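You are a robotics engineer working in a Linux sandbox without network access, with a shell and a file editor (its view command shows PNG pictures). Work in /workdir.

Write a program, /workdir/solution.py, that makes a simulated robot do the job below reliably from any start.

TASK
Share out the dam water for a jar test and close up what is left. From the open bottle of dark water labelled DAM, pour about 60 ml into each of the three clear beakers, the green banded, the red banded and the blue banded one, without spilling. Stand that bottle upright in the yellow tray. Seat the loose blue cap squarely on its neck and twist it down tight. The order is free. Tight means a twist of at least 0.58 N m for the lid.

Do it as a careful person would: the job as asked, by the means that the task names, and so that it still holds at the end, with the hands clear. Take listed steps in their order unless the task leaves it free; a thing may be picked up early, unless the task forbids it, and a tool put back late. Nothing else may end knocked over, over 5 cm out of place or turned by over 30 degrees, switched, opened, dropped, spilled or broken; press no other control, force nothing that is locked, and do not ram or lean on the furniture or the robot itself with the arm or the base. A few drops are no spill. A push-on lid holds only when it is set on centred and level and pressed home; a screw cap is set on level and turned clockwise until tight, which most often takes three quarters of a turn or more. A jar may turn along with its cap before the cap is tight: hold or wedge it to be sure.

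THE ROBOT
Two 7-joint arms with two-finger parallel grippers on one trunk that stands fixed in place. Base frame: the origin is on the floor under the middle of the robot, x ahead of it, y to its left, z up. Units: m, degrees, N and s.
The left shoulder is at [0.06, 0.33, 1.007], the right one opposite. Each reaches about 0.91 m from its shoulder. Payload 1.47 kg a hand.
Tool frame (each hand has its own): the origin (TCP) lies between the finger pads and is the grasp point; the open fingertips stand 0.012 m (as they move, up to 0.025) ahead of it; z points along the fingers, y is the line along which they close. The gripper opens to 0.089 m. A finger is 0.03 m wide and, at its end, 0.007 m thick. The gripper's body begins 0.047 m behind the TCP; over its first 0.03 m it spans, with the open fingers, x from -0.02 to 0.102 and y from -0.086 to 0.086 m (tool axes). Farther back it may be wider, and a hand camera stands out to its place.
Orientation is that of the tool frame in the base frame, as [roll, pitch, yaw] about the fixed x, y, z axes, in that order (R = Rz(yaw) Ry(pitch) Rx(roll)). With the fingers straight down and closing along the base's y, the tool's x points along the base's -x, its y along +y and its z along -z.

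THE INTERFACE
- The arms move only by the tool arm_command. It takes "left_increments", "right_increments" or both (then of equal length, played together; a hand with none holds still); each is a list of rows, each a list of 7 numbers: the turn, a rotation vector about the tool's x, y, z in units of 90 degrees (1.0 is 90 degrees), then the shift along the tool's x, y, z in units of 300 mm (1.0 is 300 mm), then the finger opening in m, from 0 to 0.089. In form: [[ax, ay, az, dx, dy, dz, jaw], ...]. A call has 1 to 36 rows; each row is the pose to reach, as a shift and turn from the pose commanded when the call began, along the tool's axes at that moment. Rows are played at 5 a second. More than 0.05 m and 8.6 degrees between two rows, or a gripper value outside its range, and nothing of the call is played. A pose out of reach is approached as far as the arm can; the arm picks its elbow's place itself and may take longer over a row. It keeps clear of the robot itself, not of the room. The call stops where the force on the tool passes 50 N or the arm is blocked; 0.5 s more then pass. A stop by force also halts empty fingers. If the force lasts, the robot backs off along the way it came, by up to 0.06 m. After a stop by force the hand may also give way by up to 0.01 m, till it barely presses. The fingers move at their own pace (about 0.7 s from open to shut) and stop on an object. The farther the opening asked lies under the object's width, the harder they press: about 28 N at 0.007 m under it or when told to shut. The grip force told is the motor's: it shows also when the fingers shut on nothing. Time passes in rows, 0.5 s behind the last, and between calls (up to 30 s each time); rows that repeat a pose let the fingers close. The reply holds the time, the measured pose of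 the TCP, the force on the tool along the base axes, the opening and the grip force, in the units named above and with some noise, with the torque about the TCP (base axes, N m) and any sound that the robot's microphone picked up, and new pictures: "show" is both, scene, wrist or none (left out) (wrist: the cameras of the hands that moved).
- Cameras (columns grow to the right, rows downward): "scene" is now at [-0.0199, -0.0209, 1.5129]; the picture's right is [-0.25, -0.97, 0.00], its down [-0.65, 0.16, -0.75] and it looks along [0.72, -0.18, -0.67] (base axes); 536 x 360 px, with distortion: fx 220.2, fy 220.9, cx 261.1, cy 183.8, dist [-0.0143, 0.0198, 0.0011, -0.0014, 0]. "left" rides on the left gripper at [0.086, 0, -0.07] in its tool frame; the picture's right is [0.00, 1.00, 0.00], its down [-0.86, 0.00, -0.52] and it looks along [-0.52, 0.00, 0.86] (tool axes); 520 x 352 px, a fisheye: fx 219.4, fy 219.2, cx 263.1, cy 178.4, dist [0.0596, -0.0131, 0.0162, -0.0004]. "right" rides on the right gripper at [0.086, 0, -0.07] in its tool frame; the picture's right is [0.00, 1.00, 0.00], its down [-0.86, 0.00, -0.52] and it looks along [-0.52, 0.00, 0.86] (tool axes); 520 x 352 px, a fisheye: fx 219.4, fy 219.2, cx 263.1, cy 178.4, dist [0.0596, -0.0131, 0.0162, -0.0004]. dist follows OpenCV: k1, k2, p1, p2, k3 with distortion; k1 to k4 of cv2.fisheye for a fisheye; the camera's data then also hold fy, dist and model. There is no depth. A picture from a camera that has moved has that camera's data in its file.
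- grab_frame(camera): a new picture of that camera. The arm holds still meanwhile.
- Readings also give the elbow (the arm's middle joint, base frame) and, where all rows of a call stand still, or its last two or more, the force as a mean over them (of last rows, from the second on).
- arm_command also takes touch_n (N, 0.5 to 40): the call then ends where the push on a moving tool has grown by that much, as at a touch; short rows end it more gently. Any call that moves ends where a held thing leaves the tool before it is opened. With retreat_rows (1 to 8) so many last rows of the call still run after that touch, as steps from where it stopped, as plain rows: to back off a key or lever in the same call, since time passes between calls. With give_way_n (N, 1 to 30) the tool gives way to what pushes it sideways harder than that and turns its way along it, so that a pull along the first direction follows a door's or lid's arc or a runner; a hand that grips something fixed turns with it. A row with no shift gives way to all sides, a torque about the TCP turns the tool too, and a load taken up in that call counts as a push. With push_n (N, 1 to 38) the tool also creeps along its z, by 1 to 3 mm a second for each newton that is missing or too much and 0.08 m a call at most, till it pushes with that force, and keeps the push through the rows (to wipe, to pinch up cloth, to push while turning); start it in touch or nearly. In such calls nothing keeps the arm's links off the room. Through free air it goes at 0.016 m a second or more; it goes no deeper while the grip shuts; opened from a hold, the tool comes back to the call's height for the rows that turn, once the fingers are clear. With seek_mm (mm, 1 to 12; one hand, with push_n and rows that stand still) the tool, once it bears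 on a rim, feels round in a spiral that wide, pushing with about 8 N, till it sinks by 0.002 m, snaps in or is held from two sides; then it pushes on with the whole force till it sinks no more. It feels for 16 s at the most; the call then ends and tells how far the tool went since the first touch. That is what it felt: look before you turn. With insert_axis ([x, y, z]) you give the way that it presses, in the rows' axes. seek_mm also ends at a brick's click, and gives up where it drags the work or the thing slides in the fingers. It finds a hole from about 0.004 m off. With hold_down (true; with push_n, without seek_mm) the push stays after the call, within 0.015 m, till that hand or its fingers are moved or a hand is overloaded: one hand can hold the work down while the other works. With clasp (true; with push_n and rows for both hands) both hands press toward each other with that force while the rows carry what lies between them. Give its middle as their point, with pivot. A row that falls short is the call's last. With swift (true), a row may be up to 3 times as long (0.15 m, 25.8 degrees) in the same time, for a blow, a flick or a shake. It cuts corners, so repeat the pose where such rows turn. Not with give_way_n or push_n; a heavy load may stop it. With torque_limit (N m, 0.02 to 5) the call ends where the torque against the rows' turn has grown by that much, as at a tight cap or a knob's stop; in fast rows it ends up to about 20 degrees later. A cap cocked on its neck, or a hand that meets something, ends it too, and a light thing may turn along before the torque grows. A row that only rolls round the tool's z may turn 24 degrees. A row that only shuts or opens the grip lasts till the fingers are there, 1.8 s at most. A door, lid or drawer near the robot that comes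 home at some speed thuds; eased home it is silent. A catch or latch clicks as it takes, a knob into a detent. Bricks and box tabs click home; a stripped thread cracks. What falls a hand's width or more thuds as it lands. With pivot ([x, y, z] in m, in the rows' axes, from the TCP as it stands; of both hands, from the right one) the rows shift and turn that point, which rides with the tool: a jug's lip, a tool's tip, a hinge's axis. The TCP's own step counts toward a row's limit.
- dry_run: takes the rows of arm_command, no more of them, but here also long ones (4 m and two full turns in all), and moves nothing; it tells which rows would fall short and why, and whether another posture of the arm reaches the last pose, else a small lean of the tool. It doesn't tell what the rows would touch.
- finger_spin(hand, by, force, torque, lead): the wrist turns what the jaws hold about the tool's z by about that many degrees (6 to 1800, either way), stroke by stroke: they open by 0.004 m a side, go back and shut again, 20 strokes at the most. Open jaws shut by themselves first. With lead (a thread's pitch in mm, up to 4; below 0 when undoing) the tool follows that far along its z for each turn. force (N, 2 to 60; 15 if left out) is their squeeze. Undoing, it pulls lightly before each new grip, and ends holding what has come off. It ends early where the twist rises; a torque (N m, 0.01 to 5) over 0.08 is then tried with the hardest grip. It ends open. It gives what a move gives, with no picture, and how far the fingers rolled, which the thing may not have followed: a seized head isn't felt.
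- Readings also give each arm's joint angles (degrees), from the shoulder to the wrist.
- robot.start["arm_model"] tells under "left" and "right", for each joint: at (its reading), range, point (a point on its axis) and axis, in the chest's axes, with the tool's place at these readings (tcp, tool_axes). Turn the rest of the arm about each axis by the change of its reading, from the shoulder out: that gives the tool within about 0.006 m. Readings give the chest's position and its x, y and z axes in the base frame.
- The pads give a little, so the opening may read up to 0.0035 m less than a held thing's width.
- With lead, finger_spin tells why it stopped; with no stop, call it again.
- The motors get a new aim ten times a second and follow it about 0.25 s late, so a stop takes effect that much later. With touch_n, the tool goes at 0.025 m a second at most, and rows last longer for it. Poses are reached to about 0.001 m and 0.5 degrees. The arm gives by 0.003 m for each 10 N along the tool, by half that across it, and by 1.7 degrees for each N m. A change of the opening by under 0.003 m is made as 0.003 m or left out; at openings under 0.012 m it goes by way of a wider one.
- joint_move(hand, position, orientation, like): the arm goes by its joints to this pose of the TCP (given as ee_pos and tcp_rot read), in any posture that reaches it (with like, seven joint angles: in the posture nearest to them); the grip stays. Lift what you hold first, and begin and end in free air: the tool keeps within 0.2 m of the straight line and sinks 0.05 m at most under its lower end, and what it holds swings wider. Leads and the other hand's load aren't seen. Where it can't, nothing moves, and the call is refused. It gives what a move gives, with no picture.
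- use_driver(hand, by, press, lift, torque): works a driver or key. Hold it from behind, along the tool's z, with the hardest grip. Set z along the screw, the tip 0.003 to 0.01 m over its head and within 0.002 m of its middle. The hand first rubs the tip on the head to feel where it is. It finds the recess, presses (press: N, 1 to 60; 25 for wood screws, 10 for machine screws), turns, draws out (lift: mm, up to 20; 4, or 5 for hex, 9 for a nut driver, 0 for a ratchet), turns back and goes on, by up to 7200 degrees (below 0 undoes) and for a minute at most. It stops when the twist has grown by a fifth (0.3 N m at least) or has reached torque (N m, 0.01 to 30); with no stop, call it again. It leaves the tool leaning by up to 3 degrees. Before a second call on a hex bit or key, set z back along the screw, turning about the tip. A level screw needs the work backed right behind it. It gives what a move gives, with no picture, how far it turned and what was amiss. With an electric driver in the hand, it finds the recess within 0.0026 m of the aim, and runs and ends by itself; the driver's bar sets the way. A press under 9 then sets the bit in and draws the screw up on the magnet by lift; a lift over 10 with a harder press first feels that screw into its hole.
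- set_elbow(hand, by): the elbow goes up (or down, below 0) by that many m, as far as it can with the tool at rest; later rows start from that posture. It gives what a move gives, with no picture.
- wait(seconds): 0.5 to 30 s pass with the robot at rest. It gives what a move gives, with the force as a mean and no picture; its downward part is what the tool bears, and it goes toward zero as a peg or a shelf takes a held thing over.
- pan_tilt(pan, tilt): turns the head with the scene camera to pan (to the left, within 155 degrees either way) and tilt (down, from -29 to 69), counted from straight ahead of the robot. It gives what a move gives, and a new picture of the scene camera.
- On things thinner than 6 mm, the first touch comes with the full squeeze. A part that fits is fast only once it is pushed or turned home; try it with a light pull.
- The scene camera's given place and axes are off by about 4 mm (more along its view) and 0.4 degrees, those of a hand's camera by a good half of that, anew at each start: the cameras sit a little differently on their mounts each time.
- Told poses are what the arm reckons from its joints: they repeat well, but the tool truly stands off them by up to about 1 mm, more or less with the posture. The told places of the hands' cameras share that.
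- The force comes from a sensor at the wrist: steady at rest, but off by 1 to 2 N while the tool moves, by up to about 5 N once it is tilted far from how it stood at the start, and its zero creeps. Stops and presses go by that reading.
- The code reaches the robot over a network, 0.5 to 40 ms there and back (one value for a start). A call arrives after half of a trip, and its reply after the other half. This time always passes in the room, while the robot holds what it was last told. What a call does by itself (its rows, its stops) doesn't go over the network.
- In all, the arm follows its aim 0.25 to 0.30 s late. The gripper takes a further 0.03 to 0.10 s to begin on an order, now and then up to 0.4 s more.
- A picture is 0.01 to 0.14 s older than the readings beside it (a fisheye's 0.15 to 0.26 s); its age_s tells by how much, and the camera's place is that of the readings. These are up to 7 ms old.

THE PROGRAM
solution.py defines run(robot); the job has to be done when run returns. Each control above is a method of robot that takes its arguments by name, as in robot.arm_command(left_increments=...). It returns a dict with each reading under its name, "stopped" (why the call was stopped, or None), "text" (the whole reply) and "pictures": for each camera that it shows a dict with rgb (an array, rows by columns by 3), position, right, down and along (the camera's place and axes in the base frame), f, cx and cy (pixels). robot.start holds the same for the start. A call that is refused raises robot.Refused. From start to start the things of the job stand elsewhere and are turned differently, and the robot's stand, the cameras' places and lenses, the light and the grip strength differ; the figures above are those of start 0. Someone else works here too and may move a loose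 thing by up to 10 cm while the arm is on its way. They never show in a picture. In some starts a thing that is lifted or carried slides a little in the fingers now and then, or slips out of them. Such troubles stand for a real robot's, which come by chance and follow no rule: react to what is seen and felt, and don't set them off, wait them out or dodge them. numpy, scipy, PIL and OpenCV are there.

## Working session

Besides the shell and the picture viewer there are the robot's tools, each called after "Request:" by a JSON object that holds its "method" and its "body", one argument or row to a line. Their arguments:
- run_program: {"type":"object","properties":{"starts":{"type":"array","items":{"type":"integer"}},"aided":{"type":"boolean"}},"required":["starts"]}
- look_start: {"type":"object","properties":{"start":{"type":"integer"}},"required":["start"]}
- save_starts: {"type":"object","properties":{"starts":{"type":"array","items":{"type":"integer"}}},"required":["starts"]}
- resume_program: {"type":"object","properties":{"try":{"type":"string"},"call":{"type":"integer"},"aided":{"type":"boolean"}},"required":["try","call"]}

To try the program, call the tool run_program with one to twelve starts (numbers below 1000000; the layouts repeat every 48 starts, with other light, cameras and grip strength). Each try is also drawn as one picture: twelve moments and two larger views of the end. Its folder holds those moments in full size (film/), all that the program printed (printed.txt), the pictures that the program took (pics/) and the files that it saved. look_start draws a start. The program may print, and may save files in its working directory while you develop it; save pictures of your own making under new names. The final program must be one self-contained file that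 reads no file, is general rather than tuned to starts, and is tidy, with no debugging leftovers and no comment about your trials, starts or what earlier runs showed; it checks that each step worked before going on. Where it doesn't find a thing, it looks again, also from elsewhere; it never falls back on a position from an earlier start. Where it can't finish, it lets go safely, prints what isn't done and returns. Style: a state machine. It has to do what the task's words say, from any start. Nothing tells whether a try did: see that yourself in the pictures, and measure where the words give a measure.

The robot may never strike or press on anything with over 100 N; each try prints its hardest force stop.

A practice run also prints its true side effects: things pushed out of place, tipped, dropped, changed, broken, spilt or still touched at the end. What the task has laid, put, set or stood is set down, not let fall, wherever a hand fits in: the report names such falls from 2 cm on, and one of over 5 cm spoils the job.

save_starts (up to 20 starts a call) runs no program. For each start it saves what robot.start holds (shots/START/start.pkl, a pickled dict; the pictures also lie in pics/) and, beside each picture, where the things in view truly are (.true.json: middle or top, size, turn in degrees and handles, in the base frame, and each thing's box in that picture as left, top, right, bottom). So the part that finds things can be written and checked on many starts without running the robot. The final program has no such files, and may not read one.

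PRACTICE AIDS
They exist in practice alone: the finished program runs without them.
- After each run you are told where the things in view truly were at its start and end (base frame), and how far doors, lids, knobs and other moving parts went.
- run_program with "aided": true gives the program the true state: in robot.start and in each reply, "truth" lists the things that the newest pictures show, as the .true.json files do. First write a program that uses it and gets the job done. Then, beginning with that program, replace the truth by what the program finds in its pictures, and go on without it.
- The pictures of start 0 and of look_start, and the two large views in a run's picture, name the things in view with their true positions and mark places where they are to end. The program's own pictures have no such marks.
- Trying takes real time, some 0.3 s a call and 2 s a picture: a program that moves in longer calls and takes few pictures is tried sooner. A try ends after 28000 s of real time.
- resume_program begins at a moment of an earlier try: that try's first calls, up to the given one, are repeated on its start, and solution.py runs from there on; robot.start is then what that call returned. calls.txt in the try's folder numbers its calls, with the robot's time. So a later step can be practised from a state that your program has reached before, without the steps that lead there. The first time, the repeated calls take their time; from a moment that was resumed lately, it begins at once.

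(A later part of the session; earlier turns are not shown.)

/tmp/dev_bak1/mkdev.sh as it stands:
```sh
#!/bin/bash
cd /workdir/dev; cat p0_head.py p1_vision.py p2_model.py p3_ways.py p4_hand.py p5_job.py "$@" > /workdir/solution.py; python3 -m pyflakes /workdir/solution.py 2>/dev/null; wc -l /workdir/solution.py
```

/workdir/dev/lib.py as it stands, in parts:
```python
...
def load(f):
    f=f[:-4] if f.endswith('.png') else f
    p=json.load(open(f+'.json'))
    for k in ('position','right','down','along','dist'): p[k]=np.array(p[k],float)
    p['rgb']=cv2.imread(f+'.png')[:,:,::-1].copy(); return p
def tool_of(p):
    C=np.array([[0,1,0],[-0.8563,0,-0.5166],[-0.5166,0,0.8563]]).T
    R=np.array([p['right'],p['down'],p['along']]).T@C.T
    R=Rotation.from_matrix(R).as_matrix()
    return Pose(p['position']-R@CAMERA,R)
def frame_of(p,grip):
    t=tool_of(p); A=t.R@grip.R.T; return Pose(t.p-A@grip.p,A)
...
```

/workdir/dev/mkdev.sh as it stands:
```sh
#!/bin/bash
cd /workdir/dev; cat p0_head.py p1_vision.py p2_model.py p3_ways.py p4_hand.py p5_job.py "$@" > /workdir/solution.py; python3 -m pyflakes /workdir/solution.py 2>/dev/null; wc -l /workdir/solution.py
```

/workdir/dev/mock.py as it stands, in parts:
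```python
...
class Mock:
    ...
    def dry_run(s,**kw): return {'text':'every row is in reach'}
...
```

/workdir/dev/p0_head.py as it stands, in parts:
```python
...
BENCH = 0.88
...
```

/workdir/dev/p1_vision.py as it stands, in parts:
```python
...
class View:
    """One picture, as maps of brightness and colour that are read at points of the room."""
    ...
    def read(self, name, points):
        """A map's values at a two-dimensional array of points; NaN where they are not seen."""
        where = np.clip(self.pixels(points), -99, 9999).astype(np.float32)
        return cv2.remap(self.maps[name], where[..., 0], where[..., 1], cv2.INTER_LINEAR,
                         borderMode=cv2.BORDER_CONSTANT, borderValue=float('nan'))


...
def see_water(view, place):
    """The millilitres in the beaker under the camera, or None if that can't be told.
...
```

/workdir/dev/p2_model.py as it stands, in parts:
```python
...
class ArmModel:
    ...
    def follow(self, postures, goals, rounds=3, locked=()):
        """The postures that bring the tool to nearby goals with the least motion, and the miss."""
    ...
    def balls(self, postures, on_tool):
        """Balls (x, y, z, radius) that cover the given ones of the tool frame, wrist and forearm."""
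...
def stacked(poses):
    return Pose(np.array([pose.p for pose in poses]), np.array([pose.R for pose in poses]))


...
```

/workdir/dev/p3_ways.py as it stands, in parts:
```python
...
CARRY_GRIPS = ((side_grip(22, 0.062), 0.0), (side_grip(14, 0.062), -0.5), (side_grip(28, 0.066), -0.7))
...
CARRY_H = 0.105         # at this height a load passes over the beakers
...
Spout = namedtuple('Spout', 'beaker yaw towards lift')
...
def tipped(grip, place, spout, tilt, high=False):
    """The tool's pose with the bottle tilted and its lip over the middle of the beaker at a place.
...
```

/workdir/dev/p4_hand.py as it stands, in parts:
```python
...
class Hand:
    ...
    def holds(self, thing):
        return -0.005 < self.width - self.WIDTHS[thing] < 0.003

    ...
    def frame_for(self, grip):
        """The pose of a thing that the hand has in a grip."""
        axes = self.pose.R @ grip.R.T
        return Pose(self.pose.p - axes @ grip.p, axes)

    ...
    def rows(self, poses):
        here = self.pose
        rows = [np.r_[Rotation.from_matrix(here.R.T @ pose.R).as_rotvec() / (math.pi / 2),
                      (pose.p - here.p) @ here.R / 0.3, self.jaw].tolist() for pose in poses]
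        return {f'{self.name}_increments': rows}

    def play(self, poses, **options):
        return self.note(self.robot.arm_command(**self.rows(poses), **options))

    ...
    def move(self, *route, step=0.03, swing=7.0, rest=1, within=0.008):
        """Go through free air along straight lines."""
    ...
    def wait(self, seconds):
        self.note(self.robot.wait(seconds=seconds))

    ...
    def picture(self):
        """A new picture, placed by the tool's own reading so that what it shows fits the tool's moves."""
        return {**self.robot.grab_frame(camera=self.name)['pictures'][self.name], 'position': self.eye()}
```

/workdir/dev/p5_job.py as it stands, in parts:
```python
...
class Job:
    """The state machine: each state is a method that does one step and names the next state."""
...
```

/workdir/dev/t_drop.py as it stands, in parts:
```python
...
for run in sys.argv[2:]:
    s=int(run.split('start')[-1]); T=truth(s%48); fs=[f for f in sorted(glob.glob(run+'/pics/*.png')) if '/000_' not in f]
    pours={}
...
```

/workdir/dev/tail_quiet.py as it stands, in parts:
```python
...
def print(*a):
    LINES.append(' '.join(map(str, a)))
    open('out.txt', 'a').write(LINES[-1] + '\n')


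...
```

```bash
cd /workdir/dev; cat p4_hand.py; sed -n 1,80p p0_head.py
```

```text
# --------------------------------------------------------------------------- moving

class Stuck(Exception):
    """A step can't be done as things stand."""


class NoWay(Stuck):
    """A hand can't get to a thing."""


class Hand:
    """One arm of the robot: its readings, what it holds, and its moves to poses of the base frame."""

    WIDTHS = {'bottle': 2 * BOTTLE_R, 'cap': 2 * CAP_R}

    def __init__(self, robot, name):
        start = robot.start
        chest = Pose(np.array(start['chest position']), np.array(start['chest axes']).T)
        self.robot, self.name, self.side = robot, name, 1 if name == 'left' else -1
        self.model = ArmModel(start['arm_model'][name], chest)
        self.jaw, self.load, self.grip = OPEN, None, None
        self.first_grip = self.drum = self.lie = None
        self.way_in, self.goals = [], []
        self.note(start)

    def note(self, reply):
        """Take this arm's readings from a reply."""
        angles = reply[f'{self.name}_tcp_rot']
        self.pose = Pose(np.array(reply[f'{self.name}_ee_pos']),
                         Rotation.from_euler('xyz', angles, degrees=True).as_matrix())
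        self.posture = np.radians(reply[f'{self.name}_joint angles'])
        self.width = reply[f'{self.name}_width']
        if self.load and not self.holds(self.load):
            lost, self.load = self.load, None
            raise Stuck(f'the {lost} has left the {self.name} hand')
        return reply

    def holds(self, thing):
        return -0.005 < self.width - self.WIDTHS[thing] < 0.003

    def bearing(self, place):
        """The heading from the shoulder to a place."""
        shoulder = self.model.points[0]
        return math.degrees(math.atan2(place[1] - shoulder[1], place[0] - shoulder[0]))

    def repeats(self, goal):
        """How often the hand has set out anew for about the same goal."""
        tries = sum(apart(goal.p, each.p) < 0.025 and np.abs(goal.R - each.R).max() < 0.1 for each in self.goals)
        return max(tries - 1, 0)

    def frame_for(self, grip):
        """The pose of a thing that the hand has in a grip."""
        axes = self.pose.R @ grip.R.T
        return Pose(self.pose.p - axes @ grip.p, axes)

    def load_height(self):
        """How high over the bench the held thing's foot is."""
        return self.frame_for(self.grip).p[2] - BENCH

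    def balls(self, with_load=True):
        on_tool = np.r_[fingertip_balls(self.width), hand_balls(self.width),
                        load_balls(self.load if with_load else None, self.grip)]
        balls = self.model.balls(self.posture[None], on_tool)[0]
        balls[:len(on_tool), :3] = on_tool[:, :3] @ self.pose.R.T + self.pose.p
        return balls

    def rows(self, poses):
        here = self.pose
        rows = [np.r_[Rotation.from_matrix(here.R.T @ pose.R).as_rotvec() / (math.pi / 2),
                      (pose.p - here.p) @ here.R / 0.3, self.jaw].tolist() for pose in poses]
        return {f'{self.name}_increments': rows}

    def play(self, poses, **options):
        return self.note(self.robot.arm_command(**self.rows(poses), **options))

    def reaches(self, route):
        return 'every row is in reach' in self.robot.dry_run(**self.rows(route))['text']

    def move(self, *route, step=0.03, swing=7.0, rest=1, within=0.008):
        """Go through free air along straight lines."""
        poses = path([self.pose, *route], step, swing)[1:] + [route[-1]] * rest
        for first in range(0, len(poses), MOST_ROWS):
            stopped = self.play(poses[first:first + MOST_ROWS])['stopped']
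            if stopped:
                raise Stuck(f'the {self.name} hand was stopped: {stopped}')
        if np.linalg.norm(self.pose.p - route[-1].p) > within:
            raise Stuck(f'the {self.name} hand fell short')

    def swing(self, pose, posture=None):
        """Go by the joints from one free pose to another."""
        if posture is None:
            posture = self.model.postures_for(stacked([pose]))[0]
        if np.abs(posture - self.posture).max() > 0.03:
            angles = Rotation.from_matrix(pose.R).as_euler('xyz', degrees=True)
            self.note(self.robot.joint_move(hand=self.name, position=pose.p.tolist(), orientation=angles.tolist(),
                                            like=np.degrees(posture).tolist()))

    def feel(self, rise, force):
        """Go gently up (or down, below zero) until a force resists; whether one did."""
        poses = between(self.pose, shifted(self.pose, UP * rise), max(0.0015, abs(rise) / MOST_ROWS), 1)
        return bool(self.play(poses, touch_n=force)['stopped'])

    def set_jaw(self, jaw):
        self.jaw = jaw
        self.play([self.pose] * 3)

    def close_on(self, thing, grip, drum=None):
        """Grip a thing; with the name of its blue drum, also note where the camera sees that."""
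        self.set_jaw(self.WIDTHS[thing] - 0.015)
        if not self.holds(thing):
            raise Stuck(f'the {self.name} hand has not got the {thing}')
        self.load, self.grip, self.first_grip, self.drum = thing, grip, grip, drum
        if drum:
            self.lie = self.see_drum(self.picture())

    def see_drum(self, picture):
        """How the load lies.  One that isn't seen is taken to have sunk, and is put down by touch alone."""
        lie = see_held(picture, self.frame_for(self.grip), self.drum, hanging=self.load == 'bottle')
        if lie is None:
            self.grip, self.drum = shifted(self.grip, UP * SINK), None
            raise Stuck(f'the {self.load} is not seen between the fingers')
        return lie

    def has_slid(self, picture, least=0.0015, depth_share=0.3):
        """Whether a carried thing has slid or tipped in the fingers; if so, the grip is brought up to date.

        The camera judges distance less well than direction, so only a share of a shift in depth counts.
        """
        if not (self.load and self.drum):
            return False
        lie, top = self.see_drum(picture), UP * BLUE_DRUMS[self.drum][0]
        slide, pitch = (lie.shift - self.lie.shift) * (1, 0, 1), lie.pitch - self.lie.pitch
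        sight = top - self.grip.p - self.grip.R @ CAMERA
        in_depth = sight * (slide @ sight) / (sight @ sight)
        if np.linalg.norm(slide - (1 - depth_share) * in_depth) < least:
            return False
        print(f'  the {self.load} has slid by {1000 * np.linalg.norm(slide):.0f} mm')
        back = turn(LEFT, -pitch)
        self.grip = carried(self.grip, Pose(top - back @ (top + slide), back))
        return True

    def check_grip(self):
        if np.linalg.norm(self.grip.p - self.first_grip.p) > 0.012:
            raise Stuck(f'the {self.load} has slid too far and has to be gripped anew')

    def twists_by(self, torque):
        """Whether what is between the fingers withstands a clockwise torque without turning far."""
        jaw = self.jaw
        self.set_jaw(0.02)
        start, twist = self.pose, 0.0
        rest = np.array(self.play([start] * 3)[f'{self.name}_moment'])
        for _ in range(10):
            reply = self.play([Pose(self.pose.p, self.pose.R @ turn(UP, 0.7))] * 3)
            twist = (rest - reply[f'{self.name}_moment']) @ start.R[:, 2]
            if twist > torque:
                break
        self.set_jaw(jaw)
        print(f'  the cap bears a twist of {twist:.2f} N m')
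        return twist > torque

    def spin(self, by, **options):
        """Turn the cap between the fingers stroke by stroke; how far, and whether it then bound."""
        reply = self.robot.finger_spin(hand=self.name, by=by, force=20, lead=math.copysign(LEAD, by), **options)
        self.note(reply)
        self.jaw = self.width
        return reply['fingers rolled'], 'rose to the torque' in reply['text']

    def let_go(self):
        """Open the fingers; less wide when they point down, as round the cap, where room is scarce."""
        narrow, self.load = self.load != 'bottle' and self.pose.R[2, 2] < -0.8, None
        self.set_jaw(CAP_JAW if narrow else OPEN)

    def wait(self, seconds):
        self.note(self.robot.wait(seconds=seconds))

    def eye(self):
        return self.pose.p + self.pose.R @ CAMERA

    def picture(self):
        """A new picture, placed by the tool's own reading so that what it shows fits the tool's moves."""
        return {**self.robot.grab_frame(camera=self.name)['pictures'][self.name], 'position': self.eye()}
"""Share out the dam water into three beakers, cap the bottle and stand it in the tray.

The job is a state machine (class Job).  Things are found in the hand cameras' pictures as
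circles of known size, every move is first played through on a model of the arm, and each
share is measured by the water's edge in the beaker while it is poured.

Units: metres, degrees, newtons, millilitres.  Places are in the robot's base frame.
"""
import contextlib
import itertools
import math
from collections import Counter, namedtuple

import cv2
import numpy as np
from scipy.ndimage import gaussian_filter1d
from scipy.spatial.distance import cdist
from scipy.spatial.transform import Rotation

# The job
SHARE = 60.0
TIGHT = 0.58
BEAKERS = ('green', 'red', 'blue')

# The bench and the things on it; heights count from a thing's foot
BENCH = 0.88
WORK_DEPTH = 0.305          # the strip behind the front edge that is free of other equipment
BOTTLE_R, SHOULDER_H = 0.030, 0.093
RING_H = 0.116              # the blue ring on the bottle's neck, as wide as the cap
NECK_R, MOUTH_H = 0.0175, 0.133
CAP_R, CAP_H = 0.021, 0.016
SEATED_H, CLOSED_H = 0.123, 0.120   # the cap's lower edge when set on and when screwed home
LEAD = 3                            # the thread's pitch in millimetres
BEAKER_R, BEAKER_H = 0.036, 0.090
RIM_R, RIM_H, BAND_H = 0.0352, 0.089, 0.072
WATER_R, WATER_FLOOR = 0.0325, 0.002
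THIN_LAYER = 22.0           # less water than this hardly climbs a beaker's wall
TRAY_HALF, TRAY_H, TRAY_FLOOR = np.array([0.13, 0.10]), 0.04, 0.003

# The hands
OPEN = 0.089
MOST_ROWS = 36
SINK = 0.04                 # how far the bottle can slide down between the fingers and still be held
CAMERA = np.array([0.0856, 0.0, -0.0704])
LEFT, UP = np.array([0.0, 1.0, 0.0]), np.array([0.0, 0.0, 1.0])


# --------------------------------------------------------------------------- geometry

Pose = namedtuple('Pose', 'p R')


def turn(axis, degrees):
    """The rotation matrix about a unit axis."""
    return Rotation.from_rotvec(np.asarray(axis, float) * math.radians(degrees)).as_matrix()


def heading(degrees):
    """The level unit vector that points so many degrees left of straight ahead."""
    return np.array([math.cos(math.radians(degrees)), math.sin(math.radians(degrees)), 0.0])


def tool_frame(yaw, dip):
    """Tool axes with the fingers along a heading, dipped below level, the camera on top."""
    level = np.array([[0.0, 0.0, 1.0], [0.0, -1.0, 0.0], [1.0, 0.0, 0.0]])
    return turn(UP, yaw) @ turn(LEFT, dip) @ level


def above(place, height):
    """The point at a height over the bench."""
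    return np.array([place[0], place[1], BENCH + height])


def apart(a, b):
    """The level distance between two places."""
    return math.hypot(a[0] - b[0], a[1] - b[1])


def shifted(pose, by):
    return Pose(pose.p + by, pose.R)
```

```bash
cd /workdir/dev; cat t_fill.py; cat tail_cal.py; cat tail_weigh.py
```

```text
from lib import *
import re
E=json.load(open('edges.json')); n=0; err=[]
for f in sorted(glob.glob('../runs/02[0-9]_start*/gauge_*.pkl')):
    s=int(re.findall(r'start(\d+)',f)[0]); edge=E[str(s%48)]['edge']; box=(edge,edge+WORK_DEPTH,-.8,.8)
    known={k:np.array(v) for k,v in truth(s%48).items()}; known['cap']=np.array(E[str(s%48)]['cap']) if s%48!=43 else np.array([.632,-.066])
    p,place,seen,balls=pickle.load(open(f,'rb')); v=View(p,balls); got=see_beakers(v,box,known); got['cap']=see_blue(v,box,'cap',known); got['tray']=see_tray([v],box,.62); n+=1
    b=min(BEAKERS,key=lambda b:apart(known[b],place)); err.append(apart(got[b].place,place) if b in got else np.nan)
    for k,x in got.items():
        if x and apart(x.place,known[k])>.015: print(f[8:],k,'off %.0f w %.1f'%(apart(x.place,known[k])*1e3,x.worth))
err=np.array(err); print(n,np.isnan(err).sum(),np.nanpercentile(err*1e3,[50,90,100]))


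def side_views(job):
    for b in BEAKERS:
        place = job.room.places[b]; best = None
        for hand in job.hands:
            ways = []
            for sw, roll, dist in itertools.product(range(-60, 61, 15), (-90, 0, 90), (0.10, 0.15)):
                yaw = hand.bearing(place) + sw
                at = Pose(above(place, 0.085 if roll else 0.05) - heading(yaw) * (dist - 0.02), tool_frame(yaw, 8) @ turn(UP, roll))
                eye = at.p + at.R @ CAMERA
                sight = np.array([[[*(eye + (above(place, 0.02) - eye) * t), 0.02] for t in np.linspace(0.1, 0.9, 9)]])
                if min(g.min() for n, g in job.room.gaps(sight).items() if n not in (b, 'bench')) > 0:
                    ways.append(Way([Pose(above(at.p, 0.24), at.R), at], (1.5 if roll else 0) - 10 * dist, None))
            plans = foresee(job.room, hand, ways, 'there', 0.02)
            if plans and (best is None or plans[0].worth > best[0].worth): best = (plans[0], hand)
        if best is None: print('no side view', b); continue
        plan, hand = best
        job.park(job.other(hand)); hand.set_jaw(0.02); hand.swing(plan.route[0], plan.posture); hand.move(plan.route[1], rest=2)
        p = hand.picture(); import pickle; pickle.dump((p, place, job.shares[b]), open(f'side_{b}.pkl', 'wb'))
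        hand.move(plan.route[0])


def run(robot):
    job = Job(robot)
    job.run()
    print('shares', job.shares)
    try:
        side_views(job)
    except Exception as e:
        print('side views failed', repr(e))


def weigh(hand):
    home, zs = hand.pose, []
    for k in range(12):
        by = [UP * 0.01, heading(40 * k) * 0.004 + UP * 0.002][k % 2]
        hand.move(shifted(home, by), home, step=0.01)
        zs.append(hand.robot.wait(seconds=1.0)[f'{hand.name}_mean force'][2])
    print(f'  weigh {hand.name} {hand.load} t={hand.robot.wait(seconds=0.5)["t"]} {np.mean(zs):.3f} +- {np.std(zs) / 12 ** .5:.3f}')


_take, _put = Job.take_bottle, Job.put_down
_grasp = Job.grasp_bottle


def grasp_bottle(self, hand, grips, lift):
    plan = _grasp(self, hand, grips, lift)
    if plan and lift and self.unfilled():
        weigh(hand)
    return plan


def take_bottle(self):
    state = _take(self)
    if state == 'pour':
        weigh(self.carrier)
    return state


def put_down(self, hand, plan):
    wanted = hand.load == 'bottle' and self.cap == 'loose'
    if wanted:
        hand.move(plan.route[0], step=0.02)
        weigh(hand)
    _put(self, hand, plan)
    if wanted:
        weigh(hand)
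        print('  total', sum(self.shares.values()))


Job.grasp_bottle, Job.take_bottle, Job.put_down = grasp_bottle, take_bottle, put_down
```

```bash
cd /workdir; for r in runs/05[0-6]_start*; do echo -n "$(basename $r): "; grep -E "beaker has|^pour|slid" $r/printed.txt | sed -e 's/  the \(.\).* beaker has \([0-9]*\) ml/\2/' -e 's/pour/|/' -e 's/  the bottle has slid by \([0-9]*\) mm/s\1/' -e 's/  the cap has slid.*//' -e 's/  the bottle has slid too.*/REGRIP/' | tr '\n' ' '; echo; done
```

```text
050_start3047: | 14 58 | 42 58 | 42 60 | 
050_start3048: | 14 53 62 | | s4 | s2 | 38 60 | s5 | 43 58 | s2 
050_start3049: | 26 44 52 61 | 40 57 | 43 63 | 
050_start3050: | 12 59 | 40 53 64 | 39 61 | 
050_start3051: | 12 56 | | 37 62 | 40 58 | 
050_start3052: | 12 58 | 41 56 | 39 62 | 
050_start3053: | 12 58 | 37 60 | 38 56 | 
050_start3054: | 12 55 60 | 42 67 | 36 57 | 
050_start3055: | 12 53 59 | 40 62 | 42 56 59 | 
050_start3056: | 14 58 | 35 60 | 44 61 |  
050_start3057: | | | 12 58 | s3 | s7 | s5 | REGRIP | | 32 s10 | 38 57 | s8 | REGRIP s2 | 60 |  
050_start3058: | 13 60 | s2 | 45 56 | s3 | 42 60 | s5 s2 
051_start3060: | s14 | s5 | REGRIP | 11 57 | 41 61 | 46 57 | s4 
051_start3061: | 13 56 64 | 37 62 | s2 | 38 59 |  
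051_start3062: | 19 59 | 37 56 | 43 60 | 
051_start3063: | 15 55 61 | s9 | s6 | 38 61 | 25 s2 | REGRIP s3 | 62 | 
051_start3064: | 9 53 59 | 49 58 | 39 59 |  s3 
051_start3065: s42 | REGRIP | 16 59 | 34 52 56 58 | 39 62 | s3 
051_start3066: | 13 53 59 | 39 61 | 40 60 | 
051_start3067: | 16 52 61 | 41 62 | s5 | 45 60 | s6 s38 s5 s3 
051_start3068: | 13 60 | 39 60 | s3 | s4 | 47 56 | 
051_start3069: | 15 71 | s3 | 41 62 | 38 62 | 
051_start3070: | 11 57 | 40 58 | 41 60 |  
051_start4043: | 13 58 | | 41 62 | 42 56 58 | 
052_start3071: | 11 44 63 | 36 56 60 | 41 60 | 
052_start3072: | s3 | 16 46 57 | s9 | 40 63 | 38 61 | 
052_start3073: | 11 45 61 | 38 61 | 43 59 | 
052_start3074: | 10 48 69 | 43 63 | 36 58 | 
052_start3075: | 13 42 59 | s2 | 41 65 | 37 58 | s5 
052_start3076: | 12 50 59 | 38 59 | 41 61 | 
052_start3077: | 11 45 61 | s2 | 42 61 | 44 62 | 
052_start3078: | 23 38 51 56 | | 39 59 | 37 57 | 
052_start3079: | 11 44 63 | 37 58 | 32 52 55 62 | 
052_start3080: | 10 48 61 | 37 56 s2 | 40 60 | s3 
052_start3081: | 10 48 59 | s4 | 42 49 s5 | 40 57 | s5 | s6 | REGRIP s11 | 54 60 | 
052_start3082: | 14 44 57 | 39 65 | 39 63 | 
053_start3074: 
054_start3069: 
055_start3083: | 14 47 61 | | 41 59 | 40 61 | 
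055_start3084: | 9 52 65 | 44 55 64 | 41 59 | 
055_start3085: | 12 53 56 | 36 56 | 41 62 | 
055_start3086: | 12 46 63 | 37 58 | 41 57 | 
055_start3087: | 11 47 61 | 37 56 | 44 62 | 
055_start3088: | 14 46 57 | 41 55 60 | 38 53 60 | 
055_start3089: | 11 45 63 | s7 | s5 | 37 54 54 66 | 43 60 | 
055_start3090: | 15 42 64 | 35 55 56 57 | 40 62 | 
055_start3091: | 11 47 64 | 42 56 67 | 37 54 58 s2 |  
055_start3092: | 9 45 63 | 42 57 | 40 60 | 
055_start3093: | 12 48 60 | 41 62 | s2 | 41 62 | 
055_start3094: s37 | REGRIP | s9 | s10 | REGRIP | s3 | 22 42 61 | 41 55 61 | s3 | 37 56 | s3 s9 
056_start3095: | 32 38 49 53 54 57 | 38 59 | 37 61 | 
056_start3096: | 14 41 61 | | 36 50 55 65 | s3 | 40 61 |  s4 
056_start3097: | 17 41 58 | 42 58 | 38 61 |  
056_start3098: | s2 | 15 43 60 | 36 54 61 | 43 61 | s4 
056_start3099: | 10 50 59 | | 41 67 | 39 54 59 | 
056_start3100: | 10 45 59 | 41 65 | 38 58 | 
056_start3101: | 10 54 60 | s4 | s6 | s12 | REGRIP | 37 52 64 | s2 | 42 63 |  
056_start3102: | 13 40 57 | s3 | 44 65 | s4 | 40 66 s6 | 
056_start3103: | 10 45 62 | 43 63 | 37 56 | 
056_start3104: | 13 47 56 62 | s4 | 44 54 60 | s5 | 37 58 |   
056_start3105: | | 10 53 58 | 47 61 | 66 | 
056_start3106: | s12 | 7 49 60 | s4 | REGRIP s4 | 41 57 | 40 57 | s37 
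```

```bash
cd /workdir/dev; cat p2_model.py; sed -n 80,140p p0_head.py; for s in 056_start3095 055_start3094 052_start3078 050_start3049 056_start3097 051_start3062 056_start3096 056_start3100 056_start3101; do echo $s; awk '{if($4=="wait"&&!d){d=1; print a3; print a2; print a1; print $0}; a3=a2;a2=a1;a1=$0}' ../runs/$s/calls.txt | tr '\n' ';'; echo; done
```

```text
# --------------------------------------------------------------------------- foreseeing

HOME = np.radians([10, -48, 0, 147, -19, 27, 21])   # an easy posture, the hand over the bench's edge
TWIST_JOINT = 2         # twists the upper arm; at zero the elbow is on top
ELBOW_RANGE = np.radians([30, 170])


class ArmModel:
    """One arm's kinematics, worked out for many postures at once."""

    def __init__(self, model, chest):
        self.at = np.radians(model['at'])
        self.low, self.high = np.radians(model['range']).T
        self.low[3], self.high[3] = ELBOW_RANGE
        self.points = np.array(model['point']) @ chest.R.T + chest.p
        self.axes = np.array(model['axis']) @ chest.R.T
        self.axes /= np.linalg.norm(self.axes, axis=1, keepdims=True)
        self.tool = carried(Pose(np.array(model['tcp']), np.array(model['tool_axes']).T), chest)

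    def links(self, postures):
        """The tool's poses, a point on each joint's axis, and those axes."""
        spin, shift = np.tile(np.eye(3), (len(postures), 1, 1)), np.zeros((len(postures), 3))
        points, axes = [], []
        for point, axis, angles in zip(self.points, self.axes, (postures - self.at).T):
            points.append(spin @ point + shift)
            axes.append(spin @ axis)
            spin = spin @ Rotation.from_rotvec(np.outer(angles, axis)).as_matrix()
            shift = points[-1] - spin @ point
        return Pose(spin @ self.tool.p + shift, spin @ self.tool.R), np.stack(points, 1), np.stack(axes, 1)

    def follow(self, postures, goals, rounds=3, locked=()):
        """The postures that bring the tool to nearby goals with the least motion, and the miss."""
        for _ in range(rounds):
            tool, points, axes = self.links(postures)
            error = np.c_[goals.p - tool.p, 0.3 * np.cross(tool.R, goals.R, axis=1).sum(2) / 2]
            effect = np.concatenate([np.cross(axes, tool.p[:, None] - points), 0.3 * axes], 2)
            effect[:, list(locked)] = 0
            for _ in range(2):
                square = effect.transpose(0, 2, 1) @ effect + 1e-5 * np.eye(6)
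                step = (effect @ np.linalg.solve(square, error[..., None]))[..., 0]
                at_stop = np.where(step > 0, postures >= self.high, postures <= self.low)
                if not at_stop.any():
                    break
                effect[at_stop] = 0
            step /= np.maximum(1, np.abs(step).max(1, keepdims=True) / 0.3)
            postures = np.clip(postures + step, self.low, self.high)
        return postures, np.linalg.norm(error, axis=1)

    def postures_for(self, goals):
        """Easy postures for goals anywhere in reach, grown from the home posture."""
        postures = np.tile(HOME, (len(goals.p), 1))
        home = self.links(postures)[0]
        spin = Rotation.from_matrix(home.R.transpose(0, 2, 1) @ goals.R).as_rotvec()
        for part in np.linspace(0.1, 1, 10):
            on_way = Pose(home.p + part * (goals.p - home.p),
                          home.R @ Rotation.from_rotvec(part * spin).as_matrix())
            postures = self.follow(postures, on_way, rounds=2, locked=[TWIST_JOINT])[0]
        return self.follow(postures, goals)[0]

    def balls(self, postures, on_tool):
        """Balls (x, y, z, radius) that cover the given ones of the tool frame, wrist and forearm."""
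        tool, points, axes = self.links(postures)
        wrist, elbow = points[:, 4], points[:, 3]
        back = axes[:, 4] * np.sign(((elbow - wrist) * axes[:, 4]).sum(1, keepdims=True))
        arm = [(wrist + points[:, 6]) / 2, wrist, *(wrist + back * k for k in (0.06, 0.12, 0.18, 0.24)), elbow]
        centres = np.concatenate([on_tool[:, :3] @ tool.R.transpose(0, 2, 1) + tool.p[:, None],
                                  np.stack(arm, 1)], 1)
        radii = np.r_[on_tool[:, 3], 0.038, 0.040, 0.046, 0.050, 0.054, 0.058, 0.070]
        return np.concatenate([centres, np.broadcast_to(radii[:, None], (*centres.shape[:2], 1))], 2)


def fingertip_balls(jaw):
    return np.array([(x, side * (jaw / 2 + 0.005), z, 0.008)
                     for x in (-0.010, 0.010) for side in (-1, 1) for z in (-0.002, 0.018)])


def hand_balls(jaw):
    """Balls that cover the finger linkages, the gripper's body, the flange and the camera."""
    knuckle = 0.042 + 0.33 * jaw
    linkage = ((jaw / 2 + 0.006, -0.022), (knuckle - 0.008, -0.040), (knuckle, -0.058), (knuckle - 0.018, -0.075))
    return np.array([(0, side * y, z, 0.015) for side in (-1, 1) for y, z in linkage]
                    + [(0, y, -0.071, 0.025) for y in (-0.028, 0, 0.028)]
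                    + [(0, y, -0.110, 0.032) for y in (-0.014, 0.014)]
                    + [(0, 0, z, 0.039) for z in (-0.15, -0.185, -0.22, -0.255)]
                    + [(0.092, 0, -0.080, 0.018), (0.060, 0, -0.100, 0.016)])


LOAD_BALLS = {'cap': np.array([(0, 0, CAP_H / 2, 0.023)]),
              'bottle': np.array([(0, 0, h, BOTTLE_R + 0.001) for h in (0.031, 0.055, 0.080)]
                                 + [(0, 0, RING_H + 0.003, 0.023)]
                                 + [(x, y, 0.008, 0.009) for x, y, _ in spokes(8) * 0.023])}


def load_balls(load, grip):
    """Balls in the tool frame that cover a thing held with a grip."""
    if load is None:
        return np.zeros((0, 4))
    balls = LOAD_BALLS[load]
    return np.c_[(balls[:, :3] - grip.p) @ grip.R, balls[:, 3]]


def corner_distance(a, b):
    """The distance from a solid that a point lies beyond by a and b in two square directions."""
    return np.hypot(np.maximum(a, 0), np.maximum(b, 0)) + np.minimum(np.maximum(a, b), 0)


class Room:
    """Where the bench and the things on it were last seen."""

    DRUMS = {'bottle': ((BOTTLE_R, SHOULDER_H + 0.007), (CAP_R, CLOSED_H + CAP_H)), 'cap': ((CAP_R, CAP_H),),
             **{colour: ((BEAKER_R, BEAKER_H),) for colour in BEAKERS}}

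    def __init__(self):
        self.edge = None
        self.places = {}
        self.worths = {}
        self.changes = 0

    def strip(self):
        """The box of the bench in which the things of the job stand."""
        return self.edge, self.edge + WORK_DEPTH, -0.8, 0.8

    def note(self, name, seen):
        """Take a sighting in if it is good enough beside the last one, or lies farther off than it can err."""
        off = apart(seen.place, self.places.get(name, seen.place))
        moved = off > 0.02
        if seen.worth > (1.3 if moved else 0.7) * self.worths.get(name, 0.0) or off > 0.012 + 0.06 / seen.worth ** 2:
            self.places[name], self.worths[name] = np.array(seen.place), seen.worth
            self.changes += moved

    def forget(self, name):
        """Strike a thing that has been picked up."""
        self.places.pop(name, None)
        self.worths.pop(name, None)

    def beyond_tray(self, points):
        """How far points lie outside the tray's walls; below zero within them."""
        x, y, yaw = self.places['tray']
        beyond = np.abs((np.asarray(points)[..., :2] - (x, y)) @ turn(UP, yaw)[:2, :2]) - TRAY_HALF
        return corner_distance(beyond[..., 0], beyond[..., 1])

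    def gaps(self, balls):
        """Each ball's gap to each obstacle, by the obstacle's name."""
        x, y, z, radius = np.moveaxis(balls, -1, 0)
        height, back = z - BENCH, self.edge + WORK_DEPTH
        gaps = {'bench': corner_distance(self.edge - 0.01 - x, height),
                'equipment': np.minimum(corner_distance(back - x, height - 0.14),
                                        corner_distance(back + 0.09 - x, height - 0.45))}
        for name, place in self.places.items():
            if name == 'tray':
                gaps[name] = corner_distance(np.abs(self.beyond_tray(balls) + 0.004) - 0.008, height - TRAY_H)
            else:
                level = np.hypot(x - place[0], y - place[1])
                gaps[name] = np.min([corner_distance(level - r, height - h) for r, h in self.DRUMS[name]], 0)
        return {name: gap - radius for name, gap in gaps.items()}


# One way of doing a step: the tool's poses, a bonus for a favoured way, and what the step needs to know
Way = namedtuple('Way', 'route bonus detail')
Plan = namedtuple('Plan', 'worth route detail posture')
LEAST_GAP = 0.003


def stacked(poses):
    return Pose(np.array([pose.p for pose in poses]), np.array([pose.R for pose in poses]))


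def foresee(room, hand, ways, start, jaw, load=None, grip=None, touches=(), other=None):
    """Play ways through on the arm's model; plans for those that are clear and in reach, best first.

    The arm starts from 'here', or by a 'swing' of its joints to a way's first pose, or is
    only imagined 'there'.  The fingertips and the load may come up to the things in `touches`.
    """
    ways, model = list(ways), hand.model
    if not ways:
        return []
    paths = [path([hand.pose, *way.route] if start == 'here' else way.route, 0.03, 10) for way in ways]
    near = np.r_[fingertip_balls(jaw), load_balls(load, grip)]
    on_tool = np.r_[near, hand_balls(jaw)]
    others = other.balls(with_load=False) if other else np.zeros((0, 4))
    least = {}

    def mind_gaps(which, postures):
        balls = model.balls(postures, on_tool)
        gaps = {name: gap[:, len(near) if name in ('bench', *touches) else 0:]
                for name, gap in room.gaps(balls).items()}
        centres = balls[..., :3].reshape(-1, 3)
        close = others[((others[:, :3] > centres.min(0) - 0.16) & (others[:, :3] < centres.max(0) + 0.16)).all(1)]
        if len(close):
            gaps['arm'] = (cdist(centres, close[:, :3]) - close[:, 3]).min(1).reshape(len(balls), -1) - balls[..., 3]
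        for name, gap in gaps.items():
            so_far = least.setdefault(name, np.ones(len(ways)))
            so_far[which] = np.minimum(so_far[which], gap.min(1))

    alive = np.arange(len(ways))
    if start == 'here':
        first = np.tile(hand.posture, (len(ways), 1))
    else:
        first = model.postures_for(stacked([poses[0] for poses in paths]))
    if start == 'swing':
        for part in np.linspace(0.1, 0.9, 9):
            mind_gaps(alive, hand.posture + part * (first - hand.posture))
    postures, lengths = first.copy(), np.array([len(poses) for poses in paths])
    sound, margin, travel = np.ones(len(ways), bool), np.ones(len(ways)), np.zeros(len(ways))
    for k in range(1 if start == 'here' else 0, lengths.max()):
        alive = np.flatnonzero(sound & (lengths > k))
        if not len(alive):
            break
        after, miss = model.follow(postures[alive], stacked([paths[i][k] for i in alive]), rounds=4)
        step = np.abs(after - postures[alive]).max(1)
        postures[alive] = after
        travel[alive] += step + 4 * np.maximum(step - 0.25, 0)
        margin[alive] = np.minimum(margin[alive], np.minimum(after - model.low, model.high - after).min(1))
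        mind_gaps(alive, after)
        sound[alive] = (miss < 0.002) & (step < 0.6)
        sound &= np.min(list(least.values()), 0) > LEAST_GAP
    crowding = sum(np.maximum(1 - gap / 0.045, 0) ** 2 + 2 * np.maximum(1 - gap / 0.012, 0) for gap in least.values())
    strain = np.maximum(1 - margin / 0.4, 0) ** 2
    worth = np.array([way.bonus for way in ways]) - 2 * (crowding + strain) - 0.08 * travel
    plans = [Plan(worth[i], ways[i].route, ways[i].detail, first[i]) for i in np.flatnonzero(sound)]
    return sorted(plans, key=lambda plan: -plan.worth)
    return Pose(pose.p + by, pose.R)


def carried(pose, frame):
    """A pose that is given in a frame, in the axes that the frame itself is given in."""
    return Pose(frame.p + frame.R @ pose.p, frame.R @ pose.R)


def standing(place, height, yaw):
    """The frame of an upright thing whose foot is at a height over the bench."""
    return Pose(above(place, height), turn(UP, yaw))


def lying(place, yaw):
    """The frame of the closed bottle on its side, its cap at a place and pointing along a heading."""
    return Pose(above(place, BOTTLE_R) - heading(yaw) * (CLOSED_H + 0.006), turn(UP, yaw) @ turn(LEFT, 90))


def between(a, b, step, swing):
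    """Poses from a (left out) to b, at most `step` metres and `swing` degrees apart."""
    spin = Rotation.from_matrix(a.R.T @ b.R).as_rotvec()
    count = max(1, math.ceil(max(np.linalg.norm(b.p - a.p) / step,
                                 math.degrees(np.linalg.norm(spin)) / swing) - 1e-6))
    parts = np.arange(1, count + 1) / count
    turns = Rotation.from_rotvec(parts[:, None] * spin).as_matrix()
    return [Pose(a.p + (b.p - a.p) * t, a.R @ r) for t, r in zip(parts, turns)]


def path(route, step, swing):
    """A route's poses with as many between them as the steps need."""
    return [route[0]] + [pose for a, b in zip(route, route[1:]) for pose in between(a, b, step, swing)]
056_start3095
26 36.5 s grab_frame;27 37.8 s arm_command;28 43.0 s arm_command;29 46.0 s wait;
055_start3094
100 145.5 s grab_frame;101 146.9 s arm_command;102 152.1 s arm_command;103 155.1 s wait;
052_start3078
24 32.4 s grab_frame;25 33.8 s arm_command;26 39.0 s arm_command;27 42.0 s wait;
050_start3049
26 33.5 s grab_frame;27 34.9 s arm_command;28 40.0 s arm_command;29 43.0 s wait;
056_start3097
26 35.0 s grab_frame;27 36.3 s arm_command;28 41.5 s arm_command;29 44.6 s wait;
051_start3062
26 33.5 s grab_frame;27 35.1 s arm_command;28 40.2 s arm_command;29 43.2 s wait;
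056_start3096
25 34.2 s grab_frame;26 35.6 s arm_command;27 40.8 s arm_command;28 43.8 s wait;
056_start3100
26 33.5 s grab_frame;27 34.9 s arm_command;28 40.1 s arm_command;29 43.1 s wait;
056_start3101
26 36.5 s grab_frame;27 37.8 s arm_command;28 43.0 s arm_command;29 46.0 s wait;
```

```bash
cd /workdir/dev; cat > t_lvl.py <<'E'
from lib import *
tiles=[]
for run in sys.argv[2:]:
    s=int(run.split('start')[-1]); fs=[f for f in sorted(glob.glob(run+'/pics/*.png')) if '/000_' not in f]
    prev=None
    for f in fs:
        p=load(f); fr=frame_of(p,CARRY_GRIPS[0][0]); tilt=math.degrees(math.acos(np.clip(fr.R[2,2],-1,1)))
        if abs(tool_of(p).R[2,1])>.3 and 24<tilt<38 and tool_of(p).p[2]<1.15 and prev is not None and abs(tool_of(prev).R[2,1])<.05 and abs(frame_of(prev,CARRY_GRIPS[0][0]).p[2]-BENCH-CARRY_H)<0.02: break
        prev=p
    first=open(run+'/printed.txt').read().split('beaker has ')[1].split()[0]
    im=np.vstack([q['rgb'][110:330,160:370,::-1] for q in (prev,p)]).copy()
    cv2.putText(im,f'{s} {first}',(2,13),0,.5,(0,255,255)); tiles.append(im)
while len(tiles)%7: tiles.append(tiles[0]*0)
cv2.imwrite(sys.argv[1],np.vstack([np.hstack(tiles[k:k+7]) for k in range(0,len(tiles),7)]))
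E
R=../runs; python3 t_lvl.py /tmp/l.png $R/056_start3095 $R/055_start3094 $R/052_start3078 $R/050_start3049 $R/056_start3097 $R/051_start3062 $R/055_start3090 $R/056_start3099 $R/056_start3100 $R/056_start3101 $R/056_start3103 $R/055_start3084 $R/055_start3092 $R/050_start3047
```

```text
(no output)
```

View /tmp/l.png

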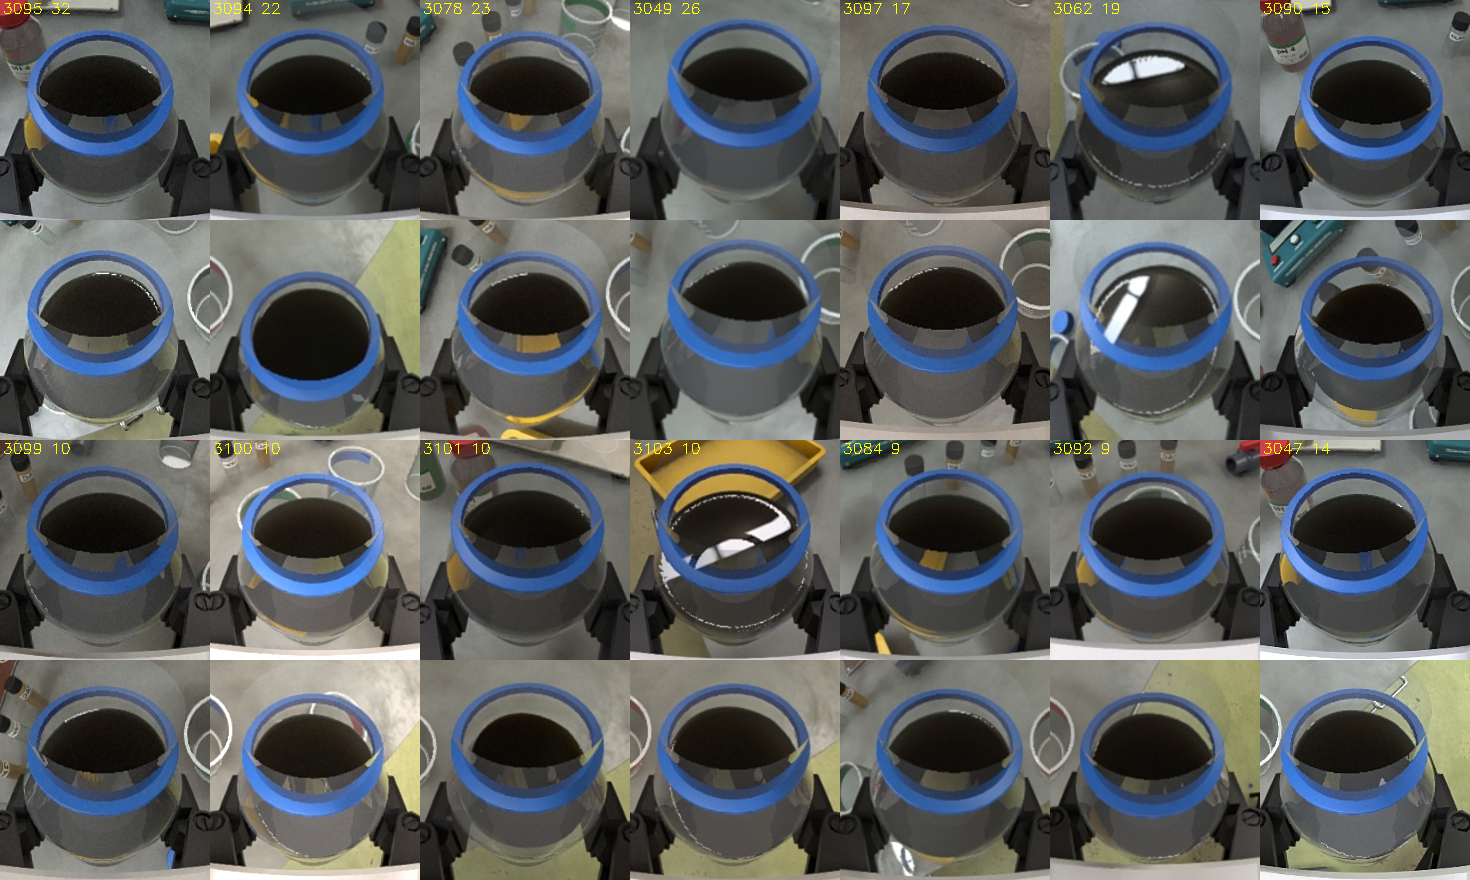

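```bash
cd /workdir/dev; cat > tail_burst.py <<'E'


def rebuild(robot, place):
    job = Job(robot)
    hand = max(job.hands, key=lambda hand: hand.holds('bottle'))
    best = None
    for (grip, _), aside, lift in itertools.product(CARRY_GRIPS, (-90, -75, -60, -45, 45, 60, 75, 90), (0, 0.02)):
        fr = hand.frame_for(grip); ax = fr.R[:, 2]
        towards = math.degrees(math.atan2(ax[1], ax[0])); tilt = math.degrees(math.acos(ax[2]))
        spout = Spout('x', towards - aside, towards, lift)
        pose = tipped(grip, place, spout, tilt)
        err = np.linalg.norm(pose.p - hand.pose.p) + 0.1 * np.abs(pose.R - hand.pose.R).max() + 0.001 * abs(tilt - 40)
        if best is None or err < best[0]:
            best = err, grip, spout, tilt
    print('rebuilt', hand.name, best[0], best[1].p, best[2], best[3])
    hand.jaw, hand.load, hand.grip = 0.045, 'bottle', best[1]
    return job, hand, best[2]
E
cat > tail_b1.py <<'E'


def run(robot):
    np.set_printoptions(precision=1, suppress=True, linewidth=160)
    place = np.array([0.609, -0.251])
    job, hand, spout = rebuild(robot, place)
    print('range', np.degrees(hand.model.low), np.degrees(hand.model.high))
    q = hand.posture[None]
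    for t in np.linspace(40, 66, 23):
        q, miss = hand.model.follow(q, stacked([tipped(hand.grip, place, spout, t)]))
        print('%.1f' % t, np.degrees(q[0]), '%.4f' % miss[0], (tipped(hand.grip, place, spout, t).p * 1000))
    hand.move(hand.pose)
    poses = [tipped(hand.grip, place, spout, t) for t in np.linspace(40, 66.2, 23)[1:]]
    print(robot.dry_run(**hand.rows(poses))['text'])
    r = hand.play(poses + poses[-1:], show='both'); print(r['text'])
    for k in range(5):
        hand.picture(); hand.wait(0.5)
    hand.move(*(tipped(hand.grip, place, spout, t) for t in (63, 60, 56)), swing=8)
    hand.wait(1.5)
    print(see_water(View(hand.picture(), hand.balls()), place))
E
./mkdev.sh tail_burst.py tail_b1.py
```

```text
1731 /workdir/solution.py
```

Request:
{"method": "resume_program", "body": {
  "try": "056_start3095",
  "call": 26,
  "aided": true
}}

```text
start 3095: the program ran to its end; ended at 52 s after 16 calls; force stops 0; side effects: bottle dam tipped; bottle dam is still touched; picture: runs/057_start3095/film.png
truly, at the start (base frame, m): sample bottle middle [0.748, 0.118, 0.946], turned -142.0 degrees; green banded beaker middle [0.609, -0.251, 0.925], turned -101.0 degrees; red banded beaker middle [0.776, -0.292, 0.925], turned 170.0 degrees; blue banded beaker middle [0.62, -0.062, 0.925], turned -157.0 degrees; yellow fittings tray top [0.688, 0.396, 0.883], turned 20.0 degrees
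truly, at the end (base frame, m): sample bottle middle [0.597, -0.178, 1.04], turned -169.0 degrees; green banded beaker middle [0.609, -0.251, 0.925], turned -102.0 degrees; red banded beaker middle [0.776, -0.292, 0.925], turned 170.0 degrees; blue banded beaker middle [0.62, -0.062, 0.925], turned -157.0 degrees; yellow fittings tray top [0.688, 0.396, 0.883], turned 20.0 degrees; lid middle [0.63, 0.077, 0.888], turned 0.0 degrees; sample vial middle [0.9, -0.145, 0.922], turned -90.0 degrees; sample vial middle [0.9, -0.21, 0.922], turned -90.0 degrees; sample vial middle [0.9, -0.08, 0.922], turned -90.0 degrees; sample vial middle [0.9, -0.275, 0.922], turned -90.0 degrees; ball valve handle middle [0.88, -0.43, 0.94], turned to -0.0 degrees (shut 0.0, open 90.0); ball valve middle [0.88, -0.43, 0.902], turned -80.0 degrees
truly, parts that move: electrode arm slides from 0 (shut) to 90 (open) mm: 0.1 at the start, 0.1 to 0.1 on the way, 0.1 at the end; ball valve handle turns from 0 (shut) to 90 (open) degrees: -0 at the start, -0 to -0 on the way, -0 at the end
-183.1 1043.6]
42.4 [ 28.6  -7.9 -16.6 131.9 -78.5   9.7 128.7] 0.0000 [ 596.1 -182.3 1037.7]
43.5 [ 28.4  -7.7 -16.8 132.  -78.7   8.6 129.6] 0.0000 [ 596.  -181.5 1036.1]
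44.7 [ 28.4  -7.7 -17.1 132.1 -77.8   7.6 129.5] 0.0000 [ 595.9 -180.7 1036.7]
45.9 [ 28.4  -7.7 -17.4 132.2 -76.8   6.7 129.3] 0.0000 [ 595.8 -180.  1037.3]
47.1 [ 28.4  -7.7 -17.7 132.3 -75.8   5.8 129.1] 0.0000 [ 595.7 -179.2 1038. ]
48.3 [ 28.4  -7.6 -18.1 132.5 -74.8   4.8 128.8] 0.0000 [ 595.6 -178.6 1038.6]
49.5 [ 28.4  -7.6 -18.4 132.6 -73.6   3.9 128.4] 0.0000 [ 595.5 -177.9 1039.2]
50.6 [ 28.5  -7.6 -18.8 132.8 -72.4   2.9 128. ] 0.0000 [ 595.4 -177.3 1039.7]
51.8 [ 28.6  -7.6 -19.2 133.  -71.1   2.  127.4] 0.0000 [ 595.3 -176.7 1040.3]
53.0 [ 28.8  -7.6 -19.7 133.3 -69.7   1.1 126.8] 0.0000 [ 595.2 -176.1 1040.8]
54.2 [ 29.1  -7.5 -20.2 133.6 -68.2   0.1 126. ] 0.0000 [ 595.1 -175.5 1041.4]
55.4 [ 29.3  -7.4 -20.7 133.8 -66.9  -0.9 125.4] 0.0000 [ 595.1 -175.  1041.3]
56.5 [ 28.3  -6.7 -20.4 133.7 -68.9  -2.4 128.1] 0.0000 [ 595.  -174.5 1037.2]
57.7 [ 27.   -5.9 -19.9 133.4 -71.6  -4.  131.6] 0.0000 [ 594.9 -174.1 1033.1]
58.9 [ 25.4  -5.  -19.1 132.7 -75.9  -5.5 136.6] 0.0000 [ 594.8 -173.6 1029.1]
60.1 [ 23.5  -3.9 -18.  131.2 -82.8  -7.1 144.3] 0.0001 [ 594.8 -173.2 1025.3]
61.3 [ 23.2  -3.7 -18.1 131.  -83.4  -8.2 145.6] 0.0000 [ 594.7 -172.9 1025.7]
62.5 [ 22.7  -3.4 -18.1 130.5 -84.8  -9.3 147.8] 0.0000 [ 594.7 -172.5 1026. ]
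63.6 [ 21.7  -2.9 -17.7 129.5 -88.3 -10.5 152.2] 0.0002 [ 594.6 -172.2 1026.4]
64.8 [ 21.5  -2.6 -17.9 129.2 -89.  -11.6 153.5] 0.0006 [ 594.6 -171.9 1026.7]
66.0 [ 18.9  -3.1 -15.4 132.3 -76.6 -12.7 141.8] 0.0012 [ 594.6 -171.7 1027. ]
every row is in reach
t: 42.8
left_ee_pos: [0.3799, 0.5797, 1.1998]
left_tcp_rot: [179.7, -54.9, 0.2]
left_ft_force: [-0.6, 0.7, -0.7]
left_moment: [-0.07, -0.13, -0.09]
left_width: 0.0887
left_finger_force: 0.1
left_joint angles: [-58.9, -38.3, -0.1, 132.0, 51.9, 62.9, -74.0]
left_elbow: [-0.013, 0.21, 1.2687]
right_ee_pos: [0.5948, -0.1727, 1.0275]
right_tcp_rot: [-125.9, -11.7, -62.0]
right_ft_force: [-0.4, -0.1, -2.3]
right_moment: [-0.04, 0.01, 0.02]
right_width: 0.0593
right_finger_force: 27.7
right_joint angles: [17.3, -3.0, -14.0, 132.7, -75.1, -13.3, 140.2]
right_elbow: [0.098, -0.3319, 1.302]
right joints allow a turn about the tool's z of: [190.0, -330.0]
chest position: [-0.0, 0.0001, 1.0069]
chest axes: [[1.0, 0.0, 0.0], [0.0, 1.0, 0.0], [0.0, 0.0, 1.0]]
head pan, tilt: [12.6, 43.4]
15.444314956665039
```

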